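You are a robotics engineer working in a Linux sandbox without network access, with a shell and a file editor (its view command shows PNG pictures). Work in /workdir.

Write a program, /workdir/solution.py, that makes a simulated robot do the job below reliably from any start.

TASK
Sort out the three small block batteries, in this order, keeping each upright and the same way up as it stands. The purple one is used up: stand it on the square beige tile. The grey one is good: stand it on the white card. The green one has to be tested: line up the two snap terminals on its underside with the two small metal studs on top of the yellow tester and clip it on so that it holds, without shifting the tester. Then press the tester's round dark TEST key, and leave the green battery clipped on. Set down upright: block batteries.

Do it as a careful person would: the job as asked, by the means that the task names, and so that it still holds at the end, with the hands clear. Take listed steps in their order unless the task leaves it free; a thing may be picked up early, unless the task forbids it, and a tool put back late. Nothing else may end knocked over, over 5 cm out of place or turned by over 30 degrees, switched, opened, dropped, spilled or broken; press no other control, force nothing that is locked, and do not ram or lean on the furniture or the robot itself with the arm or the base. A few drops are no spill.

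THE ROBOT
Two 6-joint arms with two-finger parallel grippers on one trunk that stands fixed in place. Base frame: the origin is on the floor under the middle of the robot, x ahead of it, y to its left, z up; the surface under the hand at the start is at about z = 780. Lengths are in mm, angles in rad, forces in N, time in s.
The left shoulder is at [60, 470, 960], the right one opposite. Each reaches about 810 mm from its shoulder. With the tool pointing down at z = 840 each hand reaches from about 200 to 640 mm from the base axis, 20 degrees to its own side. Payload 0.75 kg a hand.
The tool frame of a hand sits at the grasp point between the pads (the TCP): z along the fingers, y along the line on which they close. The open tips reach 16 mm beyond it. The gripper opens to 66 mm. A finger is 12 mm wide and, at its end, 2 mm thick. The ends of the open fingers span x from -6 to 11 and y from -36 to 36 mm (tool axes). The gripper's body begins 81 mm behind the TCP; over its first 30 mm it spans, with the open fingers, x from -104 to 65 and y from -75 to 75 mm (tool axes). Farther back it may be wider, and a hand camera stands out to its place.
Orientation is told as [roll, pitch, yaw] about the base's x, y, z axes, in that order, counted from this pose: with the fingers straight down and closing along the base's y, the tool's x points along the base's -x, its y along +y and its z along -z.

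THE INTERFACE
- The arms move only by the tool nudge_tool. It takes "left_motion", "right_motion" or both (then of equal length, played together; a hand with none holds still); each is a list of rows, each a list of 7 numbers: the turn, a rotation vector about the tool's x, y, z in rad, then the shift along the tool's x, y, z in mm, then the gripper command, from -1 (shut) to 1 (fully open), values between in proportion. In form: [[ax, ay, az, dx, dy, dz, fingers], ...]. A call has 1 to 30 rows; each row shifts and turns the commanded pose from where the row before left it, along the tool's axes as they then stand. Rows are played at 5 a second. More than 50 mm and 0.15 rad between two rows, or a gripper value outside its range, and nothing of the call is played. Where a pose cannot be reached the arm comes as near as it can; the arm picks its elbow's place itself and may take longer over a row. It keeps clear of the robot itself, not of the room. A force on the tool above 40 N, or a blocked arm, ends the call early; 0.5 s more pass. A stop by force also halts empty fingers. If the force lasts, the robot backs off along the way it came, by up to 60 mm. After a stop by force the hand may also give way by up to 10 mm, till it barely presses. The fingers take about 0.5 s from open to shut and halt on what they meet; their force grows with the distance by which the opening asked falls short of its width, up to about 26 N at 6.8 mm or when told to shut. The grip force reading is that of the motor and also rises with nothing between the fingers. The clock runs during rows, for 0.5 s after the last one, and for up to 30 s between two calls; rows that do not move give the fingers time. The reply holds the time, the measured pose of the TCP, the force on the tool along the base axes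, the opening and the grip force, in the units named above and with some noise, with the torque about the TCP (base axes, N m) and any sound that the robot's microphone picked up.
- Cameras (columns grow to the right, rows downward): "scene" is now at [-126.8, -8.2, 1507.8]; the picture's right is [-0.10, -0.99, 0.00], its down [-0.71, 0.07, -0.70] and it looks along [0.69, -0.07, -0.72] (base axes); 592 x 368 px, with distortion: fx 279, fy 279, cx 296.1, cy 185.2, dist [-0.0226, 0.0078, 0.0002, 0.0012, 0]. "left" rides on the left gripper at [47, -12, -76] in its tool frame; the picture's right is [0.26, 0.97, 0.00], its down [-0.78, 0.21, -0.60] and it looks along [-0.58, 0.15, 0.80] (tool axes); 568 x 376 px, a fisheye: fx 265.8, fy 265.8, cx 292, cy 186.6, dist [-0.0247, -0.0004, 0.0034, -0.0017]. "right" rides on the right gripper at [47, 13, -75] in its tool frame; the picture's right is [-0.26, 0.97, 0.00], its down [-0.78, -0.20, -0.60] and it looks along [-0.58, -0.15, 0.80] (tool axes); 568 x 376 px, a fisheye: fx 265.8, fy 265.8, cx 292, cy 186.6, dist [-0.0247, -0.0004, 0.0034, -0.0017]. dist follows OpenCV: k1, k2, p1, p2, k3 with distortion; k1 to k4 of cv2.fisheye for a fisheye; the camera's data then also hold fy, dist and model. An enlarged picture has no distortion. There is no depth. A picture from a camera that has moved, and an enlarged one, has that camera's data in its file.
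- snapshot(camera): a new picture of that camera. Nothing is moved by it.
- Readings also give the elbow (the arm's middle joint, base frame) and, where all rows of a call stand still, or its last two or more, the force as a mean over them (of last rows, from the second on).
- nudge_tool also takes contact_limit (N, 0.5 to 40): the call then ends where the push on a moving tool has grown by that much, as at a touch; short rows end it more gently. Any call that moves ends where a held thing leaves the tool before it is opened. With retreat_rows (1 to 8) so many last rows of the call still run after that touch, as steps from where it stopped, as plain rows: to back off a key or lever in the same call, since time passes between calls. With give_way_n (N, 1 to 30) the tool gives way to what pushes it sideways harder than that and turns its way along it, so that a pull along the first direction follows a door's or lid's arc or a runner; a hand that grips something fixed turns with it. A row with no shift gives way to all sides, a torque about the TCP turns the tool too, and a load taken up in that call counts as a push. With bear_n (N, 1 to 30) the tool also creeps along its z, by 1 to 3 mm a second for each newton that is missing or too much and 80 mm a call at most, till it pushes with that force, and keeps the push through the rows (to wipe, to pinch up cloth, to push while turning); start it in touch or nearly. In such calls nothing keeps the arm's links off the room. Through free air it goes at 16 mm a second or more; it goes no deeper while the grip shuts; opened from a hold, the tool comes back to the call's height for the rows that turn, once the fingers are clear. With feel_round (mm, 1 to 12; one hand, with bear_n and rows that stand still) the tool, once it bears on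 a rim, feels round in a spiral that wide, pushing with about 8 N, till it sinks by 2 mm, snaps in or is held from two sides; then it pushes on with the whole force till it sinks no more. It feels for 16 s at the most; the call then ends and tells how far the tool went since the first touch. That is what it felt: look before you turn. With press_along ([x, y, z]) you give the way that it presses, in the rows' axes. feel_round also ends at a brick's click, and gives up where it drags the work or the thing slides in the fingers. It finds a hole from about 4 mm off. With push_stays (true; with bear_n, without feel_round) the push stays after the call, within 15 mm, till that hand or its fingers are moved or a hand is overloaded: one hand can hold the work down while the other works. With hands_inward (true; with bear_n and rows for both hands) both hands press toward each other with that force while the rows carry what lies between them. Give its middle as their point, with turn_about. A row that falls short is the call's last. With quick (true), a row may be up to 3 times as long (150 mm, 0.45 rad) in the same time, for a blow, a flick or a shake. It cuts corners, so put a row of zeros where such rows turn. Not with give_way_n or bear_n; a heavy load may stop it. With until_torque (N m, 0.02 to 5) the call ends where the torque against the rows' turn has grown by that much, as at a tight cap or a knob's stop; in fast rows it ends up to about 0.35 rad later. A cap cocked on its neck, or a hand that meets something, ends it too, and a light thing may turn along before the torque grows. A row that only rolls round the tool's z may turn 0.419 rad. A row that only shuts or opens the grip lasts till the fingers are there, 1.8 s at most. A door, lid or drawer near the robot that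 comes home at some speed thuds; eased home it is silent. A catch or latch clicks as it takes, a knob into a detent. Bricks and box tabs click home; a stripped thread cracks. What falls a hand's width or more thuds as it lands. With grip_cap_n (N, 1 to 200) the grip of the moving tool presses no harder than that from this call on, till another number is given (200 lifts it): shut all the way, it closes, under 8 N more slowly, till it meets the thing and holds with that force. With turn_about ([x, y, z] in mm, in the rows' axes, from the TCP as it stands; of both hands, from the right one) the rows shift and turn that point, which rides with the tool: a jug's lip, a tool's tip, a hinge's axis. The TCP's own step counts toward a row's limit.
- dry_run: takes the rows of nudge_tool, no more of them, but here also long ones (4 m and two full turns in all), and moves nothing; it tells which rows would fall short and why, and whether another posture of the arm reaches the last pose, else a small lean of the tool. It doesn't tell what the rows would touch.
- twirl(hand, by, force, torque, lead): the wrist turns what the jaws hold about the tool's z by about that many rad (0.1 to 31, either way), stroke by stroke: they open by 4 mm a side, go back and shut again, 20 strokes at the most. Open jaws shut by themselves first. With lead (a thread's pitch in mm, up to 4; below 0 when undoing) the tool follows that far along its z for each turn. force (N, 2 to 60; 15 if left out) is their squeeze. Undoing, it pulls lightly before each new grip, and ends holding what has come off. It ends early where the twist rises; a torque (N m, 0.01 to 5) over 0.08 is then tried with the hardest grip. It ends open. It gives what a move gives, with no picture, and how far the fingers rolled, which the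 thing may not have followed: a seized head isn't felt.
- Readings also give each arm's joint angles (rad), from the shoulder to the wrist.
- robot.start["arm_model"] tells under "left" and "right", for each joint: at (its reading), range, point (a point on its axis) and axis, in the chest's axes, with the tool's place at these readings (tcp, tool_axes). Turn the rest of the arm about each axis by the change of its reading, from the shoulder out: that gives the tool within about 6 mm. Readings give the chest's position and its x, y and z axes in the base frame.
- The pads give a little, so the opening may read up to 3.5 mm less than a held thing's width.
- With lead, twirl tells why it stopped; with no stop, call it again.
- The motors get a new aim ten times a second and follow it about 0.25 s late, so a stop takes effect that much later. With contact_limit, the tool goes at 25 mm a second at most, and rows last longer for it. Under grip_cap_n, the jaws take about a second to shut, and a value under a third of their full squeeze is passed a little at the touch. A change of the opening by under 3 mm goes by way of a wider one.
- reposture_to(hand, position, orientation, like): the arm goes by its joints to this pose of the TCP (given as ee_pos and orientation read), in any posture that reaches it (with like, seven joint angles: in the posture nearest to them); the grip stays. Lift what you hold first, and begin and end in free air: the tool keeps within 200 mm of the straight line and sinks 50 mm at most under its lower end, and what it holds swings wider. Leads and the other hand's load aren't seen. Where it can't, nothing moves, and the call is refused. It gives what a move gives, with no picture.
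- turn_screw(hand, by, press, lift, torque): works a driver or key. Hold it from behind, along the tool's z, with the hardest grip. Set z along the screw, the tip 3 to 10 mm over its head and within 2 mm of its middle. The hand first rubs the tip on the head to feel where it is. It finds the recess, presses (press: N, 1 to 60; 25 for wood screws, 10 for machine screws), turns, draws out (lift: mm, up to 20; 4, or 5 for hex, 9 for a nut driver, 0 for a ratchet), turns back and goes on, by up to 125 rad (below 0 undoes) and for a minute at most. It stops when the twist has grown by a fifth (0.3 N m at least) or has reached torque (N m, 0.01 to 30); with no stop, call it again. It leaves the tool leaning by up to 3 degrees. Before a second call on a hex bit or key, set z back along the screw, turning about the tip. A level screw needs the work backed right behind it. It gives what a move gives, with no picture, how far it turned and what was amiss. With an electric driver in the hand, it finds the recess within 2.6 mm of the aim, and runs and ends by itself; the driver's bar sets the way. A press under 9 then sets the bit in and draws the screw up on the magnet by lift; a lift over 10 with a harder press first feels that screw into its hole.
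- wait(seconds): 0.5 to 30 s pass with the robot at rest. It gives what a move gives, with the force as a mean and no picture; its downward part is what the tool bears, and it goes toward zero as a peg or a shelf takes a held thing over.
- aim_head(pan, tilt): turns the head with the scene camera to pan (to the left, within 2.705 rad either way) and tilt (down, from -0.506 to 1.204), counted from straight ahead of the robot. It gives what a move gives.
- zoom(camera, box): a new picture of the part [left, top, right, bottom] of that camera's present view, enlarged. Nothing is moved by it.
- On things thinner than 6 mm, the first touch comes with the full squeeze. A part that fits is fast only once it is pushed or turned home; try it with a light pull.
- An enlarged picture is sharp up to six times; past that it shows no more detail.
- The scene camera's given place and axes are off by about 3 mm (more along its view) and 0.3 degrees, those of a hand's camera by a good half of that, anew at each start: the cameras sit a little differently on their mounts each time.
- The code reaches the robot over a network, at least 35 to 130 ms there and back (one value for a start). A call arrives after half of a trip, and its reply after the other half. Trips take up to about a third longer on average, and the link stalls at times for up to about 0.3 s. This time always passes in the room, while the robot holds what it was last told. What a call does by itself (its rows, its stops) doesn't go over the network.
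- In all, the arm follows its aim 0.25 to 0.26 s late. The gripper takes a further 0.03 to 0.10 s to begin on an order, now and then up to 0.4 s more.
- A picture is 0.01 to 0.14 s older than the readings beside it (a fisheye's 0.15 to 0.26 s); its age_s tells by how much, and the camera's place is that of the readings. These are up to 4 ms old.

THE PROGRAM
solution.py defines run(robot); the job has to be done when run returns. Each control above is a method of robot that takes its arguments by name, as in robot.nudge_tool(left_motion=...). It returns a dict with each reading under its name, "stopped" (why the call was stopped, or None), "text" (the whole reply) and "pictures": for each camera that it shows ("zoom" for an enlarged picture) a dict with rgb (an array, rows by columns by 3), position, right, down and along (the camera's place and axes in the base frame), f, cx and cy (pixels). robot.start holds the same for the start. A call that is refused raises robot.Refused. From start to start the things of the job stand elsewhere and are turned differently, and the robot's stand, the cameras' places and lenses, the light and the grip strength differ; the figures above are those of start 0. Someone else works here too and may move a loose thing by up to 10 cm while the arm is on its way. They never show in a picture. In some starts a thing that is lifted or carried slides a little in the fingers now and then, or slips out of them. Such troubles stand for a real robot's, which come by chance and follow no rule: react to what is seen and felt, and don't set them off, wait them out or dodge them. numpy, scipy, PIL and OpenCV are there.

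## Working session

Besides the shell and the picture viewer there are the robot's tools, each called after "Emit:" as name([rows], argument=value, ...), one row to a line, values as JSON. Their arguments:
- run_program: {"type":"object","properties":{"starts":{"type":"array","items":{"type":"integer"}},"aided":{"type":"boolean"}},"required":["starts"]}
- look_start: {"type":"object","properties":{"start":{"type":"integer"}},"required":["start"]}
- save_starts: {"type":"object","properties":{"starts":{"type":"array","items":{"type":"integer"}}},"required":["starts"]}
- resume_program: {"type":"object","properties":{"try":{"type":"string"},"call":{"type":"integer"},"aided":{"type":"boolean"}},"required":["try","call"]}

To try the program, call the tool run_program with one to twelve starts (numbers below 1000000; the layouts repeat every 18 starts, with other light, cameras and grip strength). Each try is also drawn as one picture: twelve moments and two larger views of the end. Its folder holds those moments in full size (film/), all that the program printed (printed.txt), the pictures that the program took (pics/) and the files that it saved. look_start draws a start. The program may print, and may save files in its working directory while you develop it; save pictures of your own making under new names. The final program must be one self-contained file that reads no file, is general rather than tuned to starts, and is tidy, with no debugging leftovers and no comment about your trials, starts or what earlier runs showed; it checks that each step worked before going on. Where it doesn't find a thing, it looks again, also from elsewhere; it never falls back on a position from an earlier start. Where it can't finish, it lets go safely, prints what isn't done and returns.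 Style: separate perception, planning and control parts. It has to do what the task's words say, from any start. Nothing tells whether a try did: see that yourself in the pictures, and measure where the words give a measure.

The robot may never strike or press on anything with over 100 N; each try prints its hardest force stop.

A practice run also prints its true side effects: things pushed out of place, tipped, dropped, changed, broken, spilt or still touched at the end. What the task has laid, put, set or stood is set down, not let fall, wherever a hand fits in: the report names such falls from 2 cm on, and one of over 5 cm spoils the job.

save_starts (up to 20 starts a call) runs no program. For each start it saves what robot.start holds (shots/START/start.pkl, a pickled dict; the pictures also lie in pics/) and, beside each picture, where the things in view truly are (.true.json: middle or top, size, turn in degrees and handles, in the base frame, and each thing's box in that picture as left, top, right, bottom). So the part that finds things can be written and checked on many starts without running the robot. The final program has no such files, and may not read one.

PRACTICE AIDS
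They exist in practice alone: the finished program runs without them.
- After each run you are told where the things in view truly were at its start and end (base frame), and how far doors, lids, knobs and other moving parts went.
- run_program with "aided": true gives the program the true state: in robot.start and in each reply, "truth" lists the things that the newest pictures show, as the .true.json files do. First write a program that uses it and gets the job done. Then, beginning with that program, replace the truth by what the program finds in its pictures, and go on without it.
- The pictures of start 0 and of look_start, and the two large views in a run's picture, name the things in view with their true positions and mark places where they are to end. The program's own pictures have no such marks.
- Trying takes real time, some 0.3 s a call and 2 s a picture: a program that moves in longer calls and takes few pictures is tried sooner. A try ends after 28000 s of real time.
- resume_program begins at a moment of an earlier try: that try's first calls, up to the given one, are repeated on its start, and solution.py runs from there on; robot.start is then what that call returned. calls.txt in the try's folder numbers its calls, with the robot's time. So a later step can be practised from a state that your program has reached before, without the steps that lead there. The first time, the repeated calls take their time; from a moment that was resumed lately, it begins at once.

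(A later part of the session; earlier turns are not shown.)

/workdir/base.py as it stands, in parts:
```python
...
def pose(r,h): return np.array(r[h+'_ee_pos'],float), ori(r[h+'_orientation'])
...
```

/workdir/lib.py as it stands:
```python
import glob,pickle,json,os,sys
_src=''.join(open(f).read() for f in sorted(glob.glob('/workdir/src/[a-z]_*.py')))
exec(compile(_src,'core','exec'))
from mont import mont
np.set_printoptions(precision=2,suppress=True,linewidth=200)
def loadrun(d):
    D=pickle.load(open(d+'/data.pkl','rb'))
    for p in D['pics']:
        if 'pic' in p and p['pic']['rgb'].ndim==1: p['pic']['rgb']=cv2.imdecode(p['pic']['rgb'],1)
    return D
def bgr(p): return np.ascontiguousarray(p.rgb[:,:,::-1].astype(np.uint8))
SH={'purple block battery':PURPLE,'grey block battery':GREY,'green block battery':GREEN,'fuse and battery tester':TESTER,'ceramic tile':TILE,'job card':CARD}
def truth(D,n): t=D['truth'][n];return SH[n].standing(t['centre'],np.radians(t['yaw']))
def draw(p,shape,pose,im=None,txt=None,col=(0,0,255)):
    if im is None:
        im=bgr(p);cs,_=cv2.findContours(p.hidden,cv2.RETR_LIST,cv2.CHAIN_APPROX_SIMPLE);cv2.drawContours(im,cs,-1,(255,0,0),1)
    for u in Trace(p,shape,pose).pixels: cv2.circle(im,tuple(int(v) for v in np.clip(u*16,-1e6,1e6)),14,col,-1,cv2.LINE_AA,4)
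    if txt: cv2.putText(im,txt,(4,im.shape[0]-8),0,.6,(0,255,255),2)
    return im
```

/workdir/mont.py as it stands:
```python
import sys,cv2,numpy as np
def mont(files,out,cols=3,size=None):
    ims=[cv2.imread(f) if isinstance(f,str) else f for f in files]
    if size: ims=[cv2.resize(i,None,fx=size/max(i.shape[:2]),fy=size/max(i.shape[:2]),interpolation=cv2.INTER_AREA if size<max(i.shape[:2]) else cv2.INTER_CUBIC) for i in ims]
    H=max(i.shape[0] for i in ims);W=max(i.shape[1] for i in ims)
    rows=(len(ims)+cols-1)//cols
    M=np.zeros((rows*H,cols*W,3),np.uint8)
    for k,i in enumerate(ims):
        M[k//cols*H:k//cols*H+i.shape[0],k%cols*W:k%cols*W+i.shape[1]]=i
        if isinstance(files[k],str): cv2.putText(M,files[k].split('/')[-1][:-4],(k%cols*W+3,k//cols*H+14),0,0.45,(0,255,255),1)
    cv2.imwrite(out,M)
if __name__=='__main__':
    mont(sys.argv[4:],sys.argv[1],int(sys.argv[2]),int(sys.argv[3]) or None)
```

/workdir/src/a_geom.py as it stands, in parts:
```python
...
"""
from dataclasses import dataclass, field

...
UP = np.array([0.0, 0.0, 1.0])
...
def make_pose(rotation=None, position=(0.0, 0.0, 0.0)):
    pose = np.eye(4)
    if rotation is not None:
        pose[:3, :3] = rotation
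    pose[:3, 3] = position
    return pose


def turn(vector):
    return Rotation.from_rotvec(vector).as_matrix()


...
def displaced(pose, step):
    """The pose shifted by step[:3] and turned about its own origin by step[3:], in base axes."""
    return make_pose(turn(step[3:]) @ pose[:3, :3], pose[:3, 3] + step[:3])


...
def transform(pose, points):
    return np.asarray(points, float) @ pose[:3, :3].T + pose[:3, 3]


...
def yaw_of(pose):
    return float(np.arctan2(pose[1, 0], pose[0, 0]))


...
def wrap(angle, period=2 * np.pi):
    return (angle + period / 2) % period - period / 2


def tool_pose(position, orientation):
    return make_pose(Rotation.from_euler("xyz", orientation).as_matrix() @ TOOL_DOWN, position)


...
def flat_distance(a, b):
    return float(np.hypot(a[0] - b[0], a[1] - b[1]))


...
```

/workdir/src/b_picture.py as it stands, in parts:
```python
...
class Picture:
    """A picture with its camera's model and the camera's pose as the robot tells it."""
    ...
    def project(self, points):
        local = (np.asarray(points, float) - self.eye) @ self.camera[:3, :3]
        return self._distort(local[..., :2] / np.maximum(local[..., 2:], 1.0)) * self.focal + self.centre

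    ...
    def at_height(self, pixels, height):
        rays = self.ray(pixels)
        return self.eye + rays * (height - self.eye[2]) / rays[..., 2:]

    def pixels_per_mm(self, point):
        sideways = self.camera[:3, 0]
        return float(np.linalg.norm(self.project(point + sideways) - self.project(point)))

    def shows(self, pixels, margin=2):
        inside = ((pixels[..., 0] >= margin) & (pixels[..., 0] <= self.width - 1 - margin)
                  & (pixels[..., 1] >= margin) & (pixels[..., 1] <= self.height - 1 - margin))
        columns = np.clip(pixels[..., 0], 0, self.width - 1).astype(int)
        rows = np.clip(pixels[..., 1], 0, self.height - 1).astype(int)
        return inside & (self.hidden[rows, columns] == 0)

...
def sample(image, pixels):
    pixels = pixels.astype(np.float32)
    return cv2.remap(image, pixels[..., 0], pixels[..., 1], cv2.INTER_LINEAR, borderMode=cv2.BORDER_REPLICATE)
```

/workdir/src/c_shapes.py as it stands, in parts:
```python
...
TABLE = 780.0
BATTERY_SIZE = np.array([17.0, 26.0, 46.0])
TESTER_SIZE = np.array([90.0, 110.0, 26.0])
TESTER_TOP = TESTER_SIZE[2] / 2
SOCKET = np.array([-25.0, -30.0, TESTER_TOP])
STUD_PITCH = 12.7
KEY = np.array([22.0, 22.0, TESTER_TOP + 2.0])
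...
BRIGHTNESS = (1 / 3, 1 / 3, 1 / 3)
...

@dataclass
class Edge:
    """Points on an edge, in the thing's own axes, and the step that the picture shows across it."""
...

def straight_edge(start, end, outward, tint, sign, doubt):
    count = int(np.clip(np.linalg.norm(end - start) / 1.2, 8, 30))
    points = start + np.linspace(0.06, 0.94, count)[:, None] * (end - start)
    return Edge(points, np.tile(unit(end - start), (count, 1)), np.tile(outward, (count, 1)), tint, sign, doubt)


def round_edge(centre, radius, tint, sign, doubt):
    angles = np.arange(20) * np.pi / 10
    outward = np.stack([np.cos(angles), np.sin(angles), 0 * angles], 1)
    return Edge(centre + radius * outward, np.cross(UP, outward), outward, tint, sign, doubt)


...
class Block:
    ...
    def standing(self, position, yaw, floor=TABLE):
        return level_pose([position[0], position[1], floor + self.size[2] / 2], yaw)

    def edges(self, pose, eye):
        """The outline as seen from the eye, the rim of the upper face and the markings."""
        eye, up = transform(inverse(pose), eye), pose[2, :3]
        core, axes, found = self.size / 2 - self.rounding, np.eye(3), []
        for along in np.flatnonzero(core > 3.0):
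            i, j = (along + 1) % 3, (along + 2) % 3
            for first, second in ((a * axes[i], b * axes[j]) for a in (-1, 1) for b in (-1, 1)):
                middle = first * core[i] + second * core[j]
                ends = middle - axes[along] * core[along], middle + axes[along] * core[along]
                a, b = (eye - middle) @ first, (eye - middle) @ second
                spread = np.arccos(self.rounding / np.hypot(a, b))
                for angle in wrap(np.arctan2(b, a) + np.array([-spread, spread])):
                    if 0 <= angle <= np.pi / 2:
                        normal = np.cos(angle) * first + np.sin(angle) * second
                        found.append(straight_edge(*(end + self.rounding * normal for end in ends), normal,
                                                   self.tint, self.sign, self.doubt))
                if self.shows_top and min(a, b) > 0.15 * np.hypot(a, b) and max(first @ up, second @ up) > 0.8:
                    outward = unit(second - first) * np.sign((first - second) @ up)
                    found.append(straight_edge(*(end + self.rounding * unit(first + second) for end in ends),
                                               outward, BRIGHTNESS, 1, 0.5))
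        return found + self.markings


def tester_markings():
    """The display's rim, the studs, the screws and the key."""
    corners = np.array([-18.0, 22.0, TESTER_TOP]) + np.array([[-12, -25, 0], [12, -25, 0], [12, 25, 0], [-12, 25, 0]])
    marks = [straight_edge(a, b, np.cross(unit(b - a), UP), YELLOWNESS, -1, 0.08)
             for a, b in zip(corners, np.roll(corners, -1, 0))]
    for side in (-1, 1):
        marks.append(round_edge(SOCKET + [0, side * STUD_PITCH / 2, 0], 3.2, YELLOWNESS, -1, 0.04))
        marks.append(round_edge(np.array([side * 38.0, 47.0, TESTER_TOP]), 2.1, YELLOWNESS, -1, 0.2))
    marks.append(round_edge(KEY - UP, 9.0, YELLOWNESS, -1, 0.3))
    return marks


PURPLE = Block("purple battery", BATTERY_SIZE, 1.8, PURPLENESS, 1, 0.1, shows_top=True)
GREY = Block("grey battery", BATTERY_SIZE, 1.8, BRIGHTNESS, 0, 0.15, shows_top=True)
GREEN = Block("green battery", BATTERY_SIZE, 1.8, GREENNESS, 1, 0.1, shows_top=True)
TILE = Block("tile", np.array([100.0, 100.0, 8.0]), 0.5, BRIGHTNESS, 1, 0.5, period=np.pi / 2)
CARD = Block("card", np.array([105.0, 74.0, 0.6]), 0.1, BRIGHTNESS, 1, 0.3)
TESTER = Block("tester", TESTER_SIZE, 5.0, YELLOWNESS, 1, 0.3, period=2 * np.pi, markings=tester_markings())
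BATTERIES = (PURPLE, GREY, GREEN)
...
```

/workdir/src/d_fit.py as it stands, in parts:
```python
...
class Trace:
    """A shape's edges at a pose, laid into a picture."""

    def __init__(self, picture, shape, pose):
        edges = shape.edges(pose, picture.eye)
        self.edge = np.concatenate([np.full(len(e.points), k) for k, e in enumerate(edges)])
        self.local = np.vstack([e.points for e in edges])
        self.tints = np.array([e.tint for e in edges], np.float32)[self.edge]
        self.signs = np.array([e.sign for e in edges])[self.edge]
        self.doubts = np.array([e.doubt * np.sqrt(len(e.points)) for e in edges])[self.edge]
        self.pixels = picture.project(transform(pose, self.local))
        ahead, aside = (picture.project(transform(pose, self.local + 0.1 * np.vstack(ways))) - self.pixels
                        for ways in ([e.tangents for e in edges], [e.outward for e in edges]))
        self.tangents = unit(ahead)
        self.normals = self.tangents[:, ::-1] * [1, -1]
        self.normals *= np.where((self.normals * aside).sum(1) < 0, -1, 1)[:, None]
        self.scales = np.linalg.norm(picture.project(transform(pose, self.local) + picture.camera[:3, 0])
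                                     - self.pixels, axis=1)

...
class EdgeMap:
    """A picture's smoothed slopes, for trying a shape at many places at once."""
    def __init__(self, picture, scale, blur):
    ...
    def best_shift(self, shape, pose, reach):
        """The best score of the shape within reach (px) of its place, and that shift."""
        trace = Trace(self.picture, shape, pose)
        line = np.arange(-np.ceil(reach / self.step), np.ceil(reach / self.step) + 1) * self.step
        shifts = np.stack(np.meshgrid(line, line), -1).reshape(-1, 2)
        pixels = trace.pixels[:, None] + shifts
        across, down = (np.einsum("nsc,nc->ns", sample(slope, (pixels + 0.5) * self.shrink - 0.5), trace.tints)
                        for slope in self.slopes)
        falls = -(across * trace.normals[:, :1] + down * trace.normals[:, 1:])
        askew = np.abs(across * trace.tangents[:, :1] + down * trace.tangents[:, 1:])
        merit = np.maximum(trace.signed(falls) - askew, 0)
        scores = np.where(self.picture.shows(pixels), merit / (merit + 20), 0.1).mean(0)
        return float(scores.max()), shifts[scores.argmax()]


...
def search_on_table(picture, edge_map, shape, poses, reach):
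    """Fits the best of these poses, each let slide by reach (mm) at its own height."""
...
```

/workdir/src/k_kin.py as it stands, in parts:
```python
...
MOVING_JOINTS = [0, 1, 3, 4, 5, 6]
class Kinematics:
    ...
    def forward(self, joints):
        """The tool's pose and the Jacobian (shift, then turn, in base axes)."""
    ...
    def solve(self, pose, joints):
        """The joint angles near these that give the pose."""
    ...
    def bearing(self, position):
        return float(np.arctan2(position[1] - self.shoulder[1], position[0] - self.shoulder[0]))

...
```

```bash
cd /workdir; cat > an4.py <<'E'
from lib import *
for d in sys.argv[1:]:
    D=loadrun(d);K=Kinematics(D['model']['right'],make_pose(None,[0,0,960]))
    L=[l for l in D['log'] if l['h']=='right'];rows=[];last=None;pq=None;big=[]
    for l in L:
        q=np.array(l['right_joint angles'])[MOVING_JOINTS];T=tool_pose(l['right_ee_pos'],l['right_orientation'])
        q2=K.solve(T,q);qc=K.solve(l['cmd'],q);J=K.forward(q2)[1];J[:3]/=1000
        tau=J.T@np.r_[l['right_contact_force'],l['right_ft_torque']]
        if l['tag']=='wait' and last=='rnd': rows.append((qc-q2,tau))
        if l['tag']=='go' and pq is not None: big.append('r%d %+.0f/%+.0f t%.1f'%(flat_distance(T[:3,3],K.shoulder),(q2-pq)[1]*1e3,(qc-q2)[1]*1e3,tau[1]))
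        last=l['tag'];pq=q2
    lag,tau=[np.array(x) for x in zip(*rows)]
    fits=[np.polyfit(lag[:,j],tau[:,j],1) for j in range(6)]
    print(d[-3:],'K',np.array([f[0] for f in fits]),'tau range',tau.min(0),tau.max(0));print('   ',' | '.join(big))
E
python3 an4.py runs/006_start{7,4,1,14}
```

```text
rt7 K [-128.36  -13.72 -599.99    2.33  254.84    3.66] tau range [-0.71 -1.47 -4.89 -0.2  -3.24 -0.06] [1.06 4.52 5.37 0.21 3.21 0.11]
    r296 -293/+3 t0.8 | r563 +776/+12 t1.9 | r568 +60/+5 t-3.4 | r563 -14/-36 t4.1 | r519 -173/-29 t0.3 | r521 +23/+13 t-2.7 | r515 -30/-23 t4.3 | r555 +32/+10 t1.9 | r559 +71/+8 t-2.8 | r559 +37/+8 t-2.9 | r554 -91/-33 t4.0
rt4 K [-122.82  -11.46 -433.09   -1.3   154.3    -0.25] tau range [-0.9  -1.42 -5.44 -0.26 -3.5  -0.1 ] [0.73 4.49 5.43 0.18 3.47 0.12]
    r299 -353/-15 t0.3 | r448 +538/+18 t1.6 | r453 +66/+15 t-2.6 | r448 -21/-27 t3.7 | r541 +104/+14 t1.4 | r548 +61/+11 t-3.4 | r544 -10/-38 t3.8 | r564 -37/+2 t2.5 | r567 +53/+15 t-3.3 | r569 +36/+12 t-3.4 | r565 -63/-36 t4.5
rt1 K [-122.2    27.03 -281.75  -15.34  151.96   -2.44] tau range [-1.44 -2.19 -5.98 -0.51 -4.72 -0.11] [1.02 3.67 6.77 0.16 4.72 0.08]
    r295 -279/+4 t0.8 | r418 +463/+21 t1.1 | r423 +70/+19 t-2.3 | r418 -29/-23 t3.3 | r500 +91/+6 t1.2 | r504 +65/+7 t-3.0 | r499 -29/-31 t4.1 | r609 +286/+14 t3.7 | r612 +43/+13 t-3.2 | r613 +33/+8 t-3.3 | r610 -23/-32 t4.5
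t14 K [ -79.08  -14.09 -426.52    3.16  206.05    1.61] tau range [-0.76 -2.36 -4.88 -0.44 -3.55 -0.1 ] [0.94 3.53 4.81 0.2  3.02 0.04]
    r295 -217/+9 t0.7 | r483 +680/+9 t1.3 | r485 +51/+13 t-2.5 | r481 -14/-31 t3.1 | r505 -84/-33 t-0.0 | r507 +22/+11 t-2.4 | r502 -26/-29 t4.3 | r572 +124/+12 t1.9 | r575 +64/+10 t-3.2 | r576 +34/+9 t-3.3 | r572 -11/-35 t4.0
```

```bash
cd /workdir; cat > an4.py <<'E'
from lib import *
for d in sys.argv[1:]:
    D=loadrun(d);K=Kinematics(D['model']['right'],make_pose(None,[0,0,960]))
    L=[l for l in D['log'] if l['h']=='right'];rows=[];last=None
    for l in L:
        q=np.array(l['right_joint angles'])[MOVING_JOINTS];T=tool_pose(l['right_ee_pos'],l['right_orientation'])
        q2=K.solve(T,q);qc=K.solve(l['cmd'],q);J=K.forward(q2)[1];J[:3]/=1000
        Rb=turn(UP*K.bearing(T[:3,3]))
        if l['tag']=='wait' and last=='rnd': rows.append((qc-q2,np.r_[np.array(l['right_contact_force'])@Rb,np.array(l['right_ft_torque'])@Rb],J.T@np.r_[l['right_contact_force'],l['right_ft_torque']]))
        last=l['tag']
    lag,W,tau=[np.array(x) for x in zip(*rows)]
    A=np.c_[lag*1e3,np.ones(len(lag))]
    for nm,Y in(('W',W),('tau',tau)):
        c=np.linalg.lstsq(A,Y,rcond=None)[0];print(d[-3:],nm,'rows=outputs, cols=lag j (per mrad), res');print(np.c_[c[:6].T,(A@c-Y).std(0)])
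    print((J.T[:,:3]@Rb).T)
    print(np.c_[lag[:,[1,2,4]]*1e3,W[:,[0,2,4]]][:12])
E
python3 an4.py runs/006_start4
```

```text
rt4 W rows=outputs, cols=lag j (per mrad), res
[[ 0.63 -0.6   0.98  0.89  0.28  0.22  5.95]
 [-0.32  0.01 -0.02  0.08  0.01  0.09  0.31]
 [ 0.17  0.18  0.1   0.08 -0.14 -0.06  0.59]
 [ 0.03  0.    0.   -0.03  0.   -0.03  0.03]
 [ 0.02 -0.01 -0.02  0.02 -0.06 -0.01  0.25]
 [-0.01 -0.   -0.    0.02 -0.    0.01  0.02]]
rt4 tau rows=outputs, cols=lag j (per mrad), res
[[-0.19  0.   -0.01  0.06  0.01  0.06  0.18]
 [-0.13 -0.05 -0.2  -0.12 -0.02 -0.02  0.71]
 [-0.21  0.11 -0.37 -0.29 -0.11 -0.08  1.82]
 [-0.02  0.    0.   -0.02  0.   -0.01  0.06]
 [-0.11  0.09 -0.22 -0.15 -0.11 -0.05  0.96]
 [ 0.02  0.    0.   -0.02  0.   -0.02  0.02]]
[[-0.   -0.05 -0.27  0.   -0.19  0.  ]
 [ 0.57  0.    0.    0.17  0.   -0.  ]
 [ 0.   -0.57 -0.35  0.   -0.06  0.  ]]
[[-26.2    0.54   8.54  17.12  -5.8   -0.43]
 [-30.81  -7.16  -3.11   3.57  -7.4    0.01]
 [-30.7    4.95  -7.09  20.67  -4.8    0.48]
 [ 12.44 -10.77   0.61 -19.53   0.8   -0.34]
 [-21.52   5.99  -7.41  17.6   -0.6    0.44]
 [-21.24   9.63  -5.47  15.83  -3.5   -0.38]
 [ -4.21 -13.1   -2.06 -11.    -1.6    0.4 ]
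 [-13.53   6.73 -12.09  14.03  -0.2    0.48]
 [-21.45   5.02   0.14  12.76  -4.    -0.41]
 [  5.4   -3.46  -0.94 -18.35   0.4   -0.44]
 [-32.65   6.02  -4.11  20.35  -4.9    0.27]
 [-37.74   0.75  -3.37  -0.77  -8.6   -0.41]]
```

```bash
cd /workdir; python3 - <<'E'
import re
s=open('src/c_shapes.py').read()
s=s.replace("BATTERY_SIZE = np.array([17.0, 26.0, 46.0])","BATTERY_SIZE = np.array([17.0, 26.0, 45.7])").replace("BATTERY_SIZE, 1.8","BATTERY_SIZE, 1.5").replace("TESTER_SIZE, 5.0","TESTER_SIZE, 5.4").replace("STUD_PITCH = 12.7","STUD_PITCH = 12.8")
s=s.replace("side * 38.0, 47.0, TESTER_TOP]), 2.1","side * 38.0, 47.3, TESTER_TOP]), 1.9").replace("round_edge(KEY - UP, 9.0","round_edge(KEY - 1.5 * UP, 9.0")
open('src/c_shapes.py','w').write(s)
E
cat > src/f_find.py <<'E'

# ======================================================================================
# Perception: finding things on the table
# ======================================================================================


def balanced(picture):
    """The picture's colours, with the mat, which fills most of it, made a middle grey."""
    pixels = picture.rgb[::3, ::3].reshape(-1, 3)
    drab = np.ptp(pixels, axis=1) < 0.3 * pixels.max(1) + 5
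    return picture.rgb * (90.0 / np.maximum(np.median(pixels[drab] if drab.any() else pixels, axis=0), 1.0))


def colour_mask(shape, colours):
    """Where balanced colours could be this thing's."""
    red, green, blue = np.moveaxis(colours, -1, 0)
    brightness, spread = colours.mean(-1), np.ptp(colours, axis=-1)
    if shape is PURPLE:
        return (blue - green > 0.12 * brightness + 5) & (red > green)
    if shape is GREEN:
        return (green - red > 0.12 * brightness + 5) & (green > blue)
    if shape is TESTER:
        return (red - blue > 0.35 * brightness) & (green - blue > 0.25 * brightness)
    if shape is GREY:
        return (brightness > 110) & (spread < 0.22 * brightness)
    return (brightness > 140) & (spread < 0.35 * brightness)


def likely_pixels(picture, colours, shape, scale):
    """Middles of patches that have the thing's colour and about its size."""
    mask = colour_mask(shape, colours)
    if shape is GREY:
        brightness = np.clip(colours.mean(-1), 0, 255).astype(np.uint8)
        around = cv2.medianBlur(brightness, min(int(22 * scale) * 2 + 1, 151))
        mask = (cv2.absdiff(brightness, around) > 28) & (np.ptp(colours, axis=-1) < 0.25 * brightness + 4)
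    width = shape.size[:2].min() * scale
    density = cv2.GaussianBlur(mask.astype(np.float32), (0, 0), 0.28 * width)
    peaks = (density > 0.4) & (density == cv2.dilate(density, np.ones((int(0.4 * width) * 2 + 1,) * 2, np.uint8)))
    rows, columns = np.nonzero(peaks)
    order = np.argsort(-density[rows, columns])[:14]
    return np.stack([columns, rows], 1)[order].astype(float)


def colour_share(picture, colours, shape, pose):
    """The share of the thing's upper face that shows its colour."""
    axis = int(np.abs(pose[2, :3]).argmax())
    grid = np.stack(np.meshgrid(*[np.linspace(-0.38, 0.38, 7)] * 2), -1)
    face = np.insert(grid, axis, 0.5 * np.sign(pose[2, axis]), axis=-1) * shape.size
    pixels = picture.project(transform(pose, face))
    seen = picture.shows(pixels)
    return float(colour_mask(shape, sample(colours, pixels))[seen].mean()) if seen.any() else 0.0


def on_bench(position):
    return 150 < position[0] < 680 and -620 < position[1] < 480


def candidates(picture, shape, resting):
    """Fits of the thing in a wide picture, with their merit; resting(place, yaw) lists the poses to try."""
    colours = balanced(picture)
    middle = picture.at_height([picture.width / 2, picture.height / 2], TABLE)
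    scale = picture.pixels_per_mm(middle)
    edge_map = EdgeMap(picture, scale, max(0.025 * shape.size.max(), 1.3))
    yaws = np.arange(0, shape.period - 0.01, np.radians(15 if shape in BATTERIES else 7.5))
    found = []
    for pixel in likely_pixels(picture, colours, shape, scale):
        place = picture.at_height(pixel, TABLE + 0.65 * shape.size[2])
        if on_bench(place):
            for poses in zip(*(resting(place, yaw) for yaw in yaws)):
                fit = search_on_table(picture, edge_map, shape, poses, 20.0)
                if fit.in_view > 0.7 and colour_share(picture, colours, shape, fit.pose) > 0.5:
                    found.append((fit.support + 0.3 * fit.weakest + 0.2 * fit.in_view, fit))
    return found


def confirm(picture, shape, pose, reach):
    """The thing's pose in a close picture, if it is there, within reach (mm) of this pose."""
    edge_map = EdgeMap(picture, picture.pixels_per_mm(pose[:3, 3]), 0.02 * shape.size.max())
    spins = np.arange(-0.5 * shape.period, 0.5 * shape.period - 0.01, np.radians(7.5))
    fit = search_on_table(picture, edge_map, shape, [displaced(pose, np.r_[0, 0, 0, UP * spin]) for spin in spins], reach)
    trusted = fit.support > 0.72 and fit.in_view > 0.5 and colour_share(picture, balanced(picture), shape, fit.pose) > 0.5
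    return fit if trusted else None

E
python3 - <<'E'
s=open('/workdir/src/c_shapes.py').read()
s=s.replace("@dataclass\nclass Block:","@dataclass(eq=False)\nclass Block:")
open('/workdir/src/c_shapes.py','w').write(s)
E
cat > an5.py <<'E'
from lib import *
import time
for d in sys.argv[1:]:
    D=loadrun(d);S=[Picture(p['pic']) for p in D['pics'] if p['tag']=='survey']
    for n,sh in SH.items():
        t0=time.time();T=truth(D,n)
        c=sorted([x for P in S for x in candidates(P,sh,lambda p,y:[sh.standing(p,y)])],key=lambda t:-t[0])
        good=[m for m,f in c if flat_distance(f.pose[:3,3],T[:3,3])<8 and abs(wrap(yaw_of(f.pose)-yaw_of(T),sh.period))<.2]
        bad=[m for m,f in c if m not in good]
        print(d[-3:],sh.name[:6],'good',np.array(good),'bad',np.array(bad[:3]),'%.1fs'%(time.time()-t0))
E
python3 an5.py runs/006_start{7,4,1,14}
```

```text
rt7 purple good [1.5 1.5] bad [] 0.6s
rt7 grey b good [1.43] bad [0.75 0.69 0.68] 7.8s
rt7 green  good [1.43 1.36] bad [] 0.5s
rt7 tester good [1.42] bad [] 0.8s
rt7 tile good [0.65] bad [0.83] 0.3s
rt7 card good [1.5] bad [0.7] 0.5s
rt4 purple good [1.5  1.41] bad [] 0.4s
rt4 grey b good [1.45] bad [0.69 0.69 0.67] 6.9s
rt4 green  good [1.5 1.5] bad [] 0.8s
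rt4 tester good [1.42 1.3 ] bad [] 0.8s
rt4 tile good [1.5] bad [0.63] 0.4s
rt4 card good [1.5] bad [0.7] 0.5s
rt1 purple good [1.5] bad [] 0.5s
rt1 grey b good [1.44 1.43] bad [0.78 0.77 0.64] 5.0s
rt1 green  good [1.5 1.5] bad [] 1.0s
rt1 tester good [1.5] bad [] 0.9s
rt1 tile good [] bad [0.96 0.71 0.47] 0.4s
rt1 card good [1.5 1.5] bad [0.95 0.72 0.7 ] 0.7s
t14 purple good [1.5 1.5] bad [] 0.4s
t14 grey b good [1.2] bad [0.94 0.68 0.68] 6.4s
t14 green  good [1.5 1.5] bad [] 1.1s
t14 tester good [1.48] bad [] 0.8s
t14 tile good [0.71] bad [0.73 0.72] 0.4s
t14 card good [1.5 1.5] bad [0.71 0.63] 0.7s
```

```bash
cd /workdir; python3 - <<'E'
s=open('src/c_shapes.py').read()
s=s.replace("0.5, BRIGHTNESS, 1, 0.5, period=np.pi / 2)","0.5, BRIGHTNESS, 1, 0.5, period=np.pi / 2, shows_top=True)")
s=s.replace("np.flatnonzero(core > 3.0)","np.flatnonzero(core > 4.0)")
open('src/c_shapes.py','w').write(s)
s=open('src/d_fit.py').read()
s=s.replace("""        pixels = trace.pixels[:, None] + shifts
""","""        pixels = (trace.pixels[:, None] + shifts).astype(np.float32)
""")
s=s.replace("""        trace = Trace(self.picture, shape, pose)
        line""","""        trace = Trace(self.picture, shape, pose, every=3)
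        line""")
s=s.replace("""    def __init__(self, picture, shape, pose):
        edges = shape.edges(pose, picture.eye)
""","""    def __init__(self, picture, shape, pose, every=1):
        edges = [edge.thinned(every) for edge in shape.edges(pose, picture.eye)]
""")
open('src/d_fit.py','w').write(s)
s=open('src/c_shapes.py').read()
s=s.replace("""in mm


def straight_edge""","""in mm

    def thinned(self, every):
        keep = slice(every // 2, None, every)
        return replace(self, points=self.points[keep], tangents=self.tangents[keep], outward=self.outward[keep])


def straight_edge""")
open('src/c_shapes.py','w').write(s)
s=open('src/a_geom.py').read()
s=s.replace("import dataclass, field","import dataclass, field, replace")
open('src/a_geom.py','w').write(s)
E
python3 an5.py runs/006_start{7,4,1,14} | grep -E "tile|grey"
```

```text
rt7 grey b good [1.43] bad [0.75 0.69 0.68] 3.2s
rt7 tile good [0.87] bad [0.66] 0.3s
rt4 grey b good [1.45] bad [0.69 0.69 0.67] 3.0s
rt4 tile good [1.48] bad [0.45] 0.3s
rt1 grey b good [1.44 1.43] bad [0.8  0.77 0.64] 2.4s
rt1 tile good [1.2] bad [0.57 0.57 0.46] 0.3s
t14 grey b good [1.2] bad [0.94 0.68 0.68] 2.9s
t14 tile good [0.91] bad [0.56 0.44 0.4 ] 0.3s
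```

```bash
cd /workdir && ls && ls src && wc -l src/* && cat src/a_geom.py src/b_picture.py src/c_shapes.py
```

```text
an1.py
an2.py
an3.py
an4.py
an5.py
base.py
cal.py
fing.py
kin.py
lib.py
mont.py
ov.py
pics
reach.py
runs
shots
solution.py
src
start0
util.py
a_geom.py
b_picture.py
c_shapes.py
d_fit.py
dev_collect.py
e_hand.py
f_find.py
k_kin.py
   89 src/a_geom.py
   86 src/b_picture.py
  110 src/c_shapes.py
  163 src/d_fit.py
   56 src/dev_collect.py
   20 src/e_hand.py
   83 src/f_find.py
   68 src/k_kin.py
  675 total
"""Sorts three block batteries: purple onto the tile, grey onto the card, green onto the tester, then TEST.

Parts: geometry, perception (pictures to poses), planning (poses to grasps and ways),
control (the arms), and the job that strings them together.
Lengths are in mm and angles in rad; a pose is a 4 x 4 matrix.
"""
from dataclasses import dataclass, field, replace

import cv2
import numpy as np
from scipy.spatial.transform import Rotation

# ======================================================================================
# Geometry
# ======================================================================================

UP = np.array([0.0, 0.0, 1.0])
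TOOL_DOWN = np.diag([-1.0, 1.0, -1.0])


def make_pose(rotation=None, position=(0.0, 0.0, 0.0)):
    pose = np.eye(4)
    if rotation is not None:
        pose[:3, :3] = rotation
    pose[:3, 3] = position
    return pose


def turn(vector):
    return Rotation.from_rotvec(vector).as_matrix()


def turn_between(start, end):
    """The rotation vector, in base axes, from one pose's axes to another's."""
    return Rotation.from_matrix(end[:3, :3] @ start[:3, :3].T).as_rotvec()


def difference(start, end):
    return np.r_[end[:3, 3] - start[:3, 3], turn_between(start, end)]


def displaced(pose, step):
    """The pose shifted by step[:3] and turned about its own origin by step[3:], in base axes."""
    return make_pose(turn(step[3:]) @ pose[:3, :3], pose[:3, 3] + step[:3])


def shifted(pose, shift):
    return make_pose(pose[:3, :3], pose[:3, 3] + shift)


def transform(pose, points):
    return np.asarray(points, float) @ pose[:3, :3].T + pose[:3, 3]


def inverse(pose):
    return make_pose(pose[:3, :3].T, -pose[:3, :3].T @ pose[:3, 3])


def level_pose(position, yaw):
    return make_pose(turn(UP * yaw), position)


def yaw_of(pose):
    return float(np.arctan2(pose[1, 0], pose[0, 0]))


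def tilt_of(pose):
    return float(np.arccos(np.clip(pose[2, 2], -1.0, 1.0)))


def wrap(angle, period=2 * np.pi):
    return (angle + period / 2) % period - period / 2


def tool_pose(position, orientation):
    return make_pose(Rotation.from_euler("xyz", orientation).as_matrix() @ TOOL_DOWN, position)


def tool_angles(pose):
    return Rotation.from_matrix(pose[:3, :3] @ TOOL_DOWN).as_euler("xyz")


def flat_distance(a, b):
    return float(np.hypot(a[0] - b[0], a[1] - b[1]))


def unit(vectors):
    return vectors / np.maximum(np.linalg.norm(vectors, axis=-1, keepdims=True), 1e-9)


# ======================================================================================
# Perception: cameras
# ======================================================================================


class Picture:
    """A picture with its camera's model and the camera's pose as the robot tells it."""

    def __init__(self, data):
        self.rgb = np.asarray(data["rgb"], np.float32)
        self.height, self.width = self.rgb.shape[:2]
        axes = np.array([data["right"], data["down"], data["along"]], float).T
        self.camera = make_pose(Rotation.from_matrix(axes).as_matrix(), data["position"])
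        self.focal = np.array([data["f"], data.get("fy", data["f"])], float)
        self.centre = np.array([data["cx"], data["cy"]], float)
        self.model = data.get("model")
        self.dist = data.get("dist")
        self.hidden = np.zeros((self.height, self.width), np.uint8)

    @property
    def eye(self):
        return self.camera[:3, 3]

    def _distort(self, plane):
        squared = (plane ** 2).sum(-1, keepdims=True)
        if self.model == "fisheye":
            radius = np.sqrt(squared) + 1e-9
            angle = np.arctan(radius)
            bent = angle * (1 + sum(k * angle ** (2 * i + 2) for i, k in enumerate(self.dist)))
            return plane * bent / radius
        if self.model == "radial":
            k1, k2, p1, p2, k3 = self.dist
            a, b = plane[..., :1], plane[..., 1:]
            skew = np.concatenate([2 * p1 * a * b + p2 * (squared + 2 * a * a),
                                   2 * p2 * a * b + p1 * (squared + 2 * b * b)], -1)
            return plane * (1 + k1 * squared + k2 * squared ** 2 + k3 * squared ** 3) + skew
        return plane

    def project(self, points):
        local = (np.asarray(points, float) - self.eye) @ self.camera[:3, :3]
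        return self._distort(local[..., :2] / np.maximum(local[..., 2:], 1.0)) * self.focal + self.centre

    def ray(self, pixels):
        wanted = (np.asarray(pixels, float) - self.centre) / self.focal
        plane = wanted.copy()
        for _ in range(25 if self.model else 0):
            plane += wanted - self._distort(plane)
        return unit(np.concatenate([plane, np.ones_like(plane[..., :1])], -1)) @ self.camera[:3, :3].T

    def at_height(self, pixels, height):
        rays = self.ray(pixels)
        return self.eye + rays * (height - self.eye[2]) / rays[..., 2:]

    def pixels_per_mm(self, point):
        sideways = self.camera[:3, 0]
        return float(np.linalg.norm(self.project(point + sideways) - self.project(point)))

    def shows(self, pixels, margin=2):
        inside = ((pixels[..., 0] >= margin) & (pixels[..., 0] <= self.width - 1 - margin)
                  & (pixels[..., 1] >= margin) & (pixels[..., 1] <= self.height - 1 - margin))
        columns = np.clip(pixels[..., 0], 0, self.width - 1).astype(int)
        rows = np.clip(pixels[..., 1], 0, self.height - 1).astype(int)
        return inside & (self.hidden[rows, columns] == 0)

    def silhouette(self, points):
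        """The mask of the convex hull of these points."""
        mask = np.zeros((self.height, self.width), np.uint8)
        pixels = np.clip(self.project(points), -20000, 20000)
        cv2.fillConvexPoly(mask, cv2.convexHull(np.round(pixels).astype(np.int32)), 1)
        return mask

    def hide(self, points):
        self.hidden |= self.silhouette(points)

    def box_round(self, points, margin=0.0):
        pixels = self.project(points)
        low = np.maximum(pixels.min(0) - margin, 0)
        high = np.minimum(pixels.max(0) + margin, [self.width, self.height])
        return [float(v) for v in (*low, *high)]


def sample(image, pixels):
    pixels = pixels.astype(np.float32)
    return cv2.remap(image, pixels[..., 0], pixels[..., 1], cv2.INTER_LINEAR, borderMode=cv2.BORDER_REPLICATE)


# ======================================================================================
# Perception: what the things look like
# ======================================================================================

TABLE = 780.0
BATTERY_SIZE = np.array([17.0, 26.0, 45.7])
TESTER_SIZE = np.array([90.0, 110.0, 26.0])
TESTER_TOP = TESTER_SIZE[2] / 2
SOCKET = np.array([-25.0, -30.0, TESTER_TOP])
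STUD_PITCH = 12.8
KEY = np.array([22.0, 22.0, TESTER_TOP + 2.0])
CUBE = np.array([[i, j, k] for i in (-1, 1) for j in (-1, 1) for k in (-1, 1)], float)

BRIGHTNESS = (1 / 3, 1 / 3, 1 / 3)
GREENNESS = (-1.0, 1.0, 0.0)
PURPLENESS = (0.0, -1.0, 1.0)
YELLOWNESS = (1.0, 0.0, -1.0)


@dataclass
class Edge:
    """Points on an edge, in the thing's own axes, and the step that the picture shows across it."""
    points: np.ndarray
    tangents: np.ndarray
    outward: np.ndarray
    tint: tuple
    sign: int               # 1: more of the tint inside; -1: more outside; 0: either
    doubt: float            # how far the picture's edge may lie from the modelled one, in mm

    def thinned(self, every):
        keep = slice(every // 2, None, every)
        return replace(self, points=self.points[keep], tangents=self.tangents[keep], outward=self.outward[keep])


def straight_edge(start, end, outward, tint, sign, doubt):
    count = int(np.clip(np.linalg.norm(end - start) / 1.2, 8, 30))
    points = start + np.linspace(0.06, 0.94, count)[:, None] * (end - start)
    return Edge(points, np.tile(unit(end - start), (count, 1)), np.tile(outward, (count, 1)), tint, sign, doubt)


def round_edge(centre, radius, tint, sign, doubt):
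    angles = np.arange(20) * np.pi / 10
    outward = np.stack([np.cos(angles), np.sin(angles), 0 * angles], 1)
    return Edge(centre + radius * outward, np.cross(UP, outward), outward, tint, sign, doubt)


@dataclass(eq=False)
class Block:
    """A box with rounded edges; its origin is its middle."""
    name: str
    size: np.ndarray
    rounding: float
    tint: tuple
    sign: int
    doubt: float
    period: float = np.pi
    markings: list = field(default_factory=list)
    shows_top: bool = False

    def corners(self, pose, margin=0.0):
        return transform(pose, CUBE * (self.size / 2 + margin))

    def standing(self, position, yaw, floor=TABLE):
        return level_pose([position[0], position[1], floor + self.size[2] / 2], yaw)

    def edges(self, pose, eye):
        """The outline as seen from the eye, the rim of the upper face and the markings."""
        eye, up = transform(inverse(pose), eye), pose[2, :3]
        core, axes, found = self.size / 2 - self.rounding, np.eye(3), []
        for along in np.flatnonzero(core > 4.0):
            i, j = (along + 1) % 3, (along + 2) % 3
            for first, second in ((a * axes[i], b * axes[j]) for a in (-1, 1) for b in (-1, 1)):
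                middle = first * core[i] + second * core[j]
                ends = middle - axes[along] * core[along], middle + axes[along] * core[along]
                a, b = (eye - middle) @ first, (eye - middle) @ second
                spread = np.arccos(self.rounding / np.hypot(a, b))
                for angle in wrap(np.arctan2(b, a) + np.array([-spread, spread])):
                    if 0 <= angle <= np.pi / 2:
                        normal = np.cos(angle) * first + np.sin(angle) * second
                        found.append(straight_edge(*(end + self.rounding * normal for end in ends), normal,
                                                   self.tint, self.sign, self.doubt))
                if self.shows_top and min(a, b) > 0.15 * np.hypot(a, b) and max(first @ up, second @ up) > 0.8:
                    outward = unit(second - first) * np.sign((first - second) @ up)
                    found.append(straight_edge(*(end + self.rounding * unit(first + second) for end in ends),
                                               outward, BRIGHTNESS, 1, 0.5))
        return found + self.markings


def tester_markings():
    """The display's rim, the studs, the screws and the key."""
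    corners = np.array([-18.0, 22.0, TESTER_TOP]) + np.array([[-12, -25, 0], [12, -25, 0], [12, 25, 0], [-12, 25, 0]])
    marks = [straight_edge(a, b, np.cross(unit(b - a), UP), YELLOWNESS, -1, 0.08)
             for a, b in zip(corners, np.roll(corners, -1, 0))]
    for side in (-1, 1):
        marks.append(round_edge(SOCKET + [0, side * STUD_PITCH / 2, 0], 3.2, YELLOWNESS, -1, 0.04))
        marks.append(round_edge(np.array([side * 38.0, 47.3, TESTER_TOP]), 1.9, YELLOWNESS, -1, 0.2))
    marks.append(round_edge(KEY - 1.5 * UP, 9.0, YELLOWNESS, -1, 0.3))
    return marks


PURPLE = Block("purple battery", BATTERY_SIZE, 1.5, PURPLENESS, 1, 0.1, shows_top=True)
GREY = Block("grey battery", BATTERY_SIZE, 1.5, BRIGHTNESS, 0, 0.15, shows_top=True)
GREEN = Block("green battery", BATTERY_SIZE, 1.5, GREENNESS, 1, 0.1, shows_top=True)
TILE = Block("tile", np.array([100.0, 100.0, 8.0]), 0.5, BRIGHTNESS, 1, 0.5, period=np.pi / 2, shows_top=True)
CARD = Block("card", np.array([105.0, 74.0, 0.6]), 0.1, BRIGHTNESS, 1, 0.3)
TESTER = Block("tester", TESTER_SIZE, 5.4, YELLOWNESS, 1, 0.3, period=2 * np.pi, markings=tester_markings())
BATTERIES = (PURPLE, GREY, GREEN)
THINGS = (*BATTERIES, TILE, CARD, TESTER)
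```

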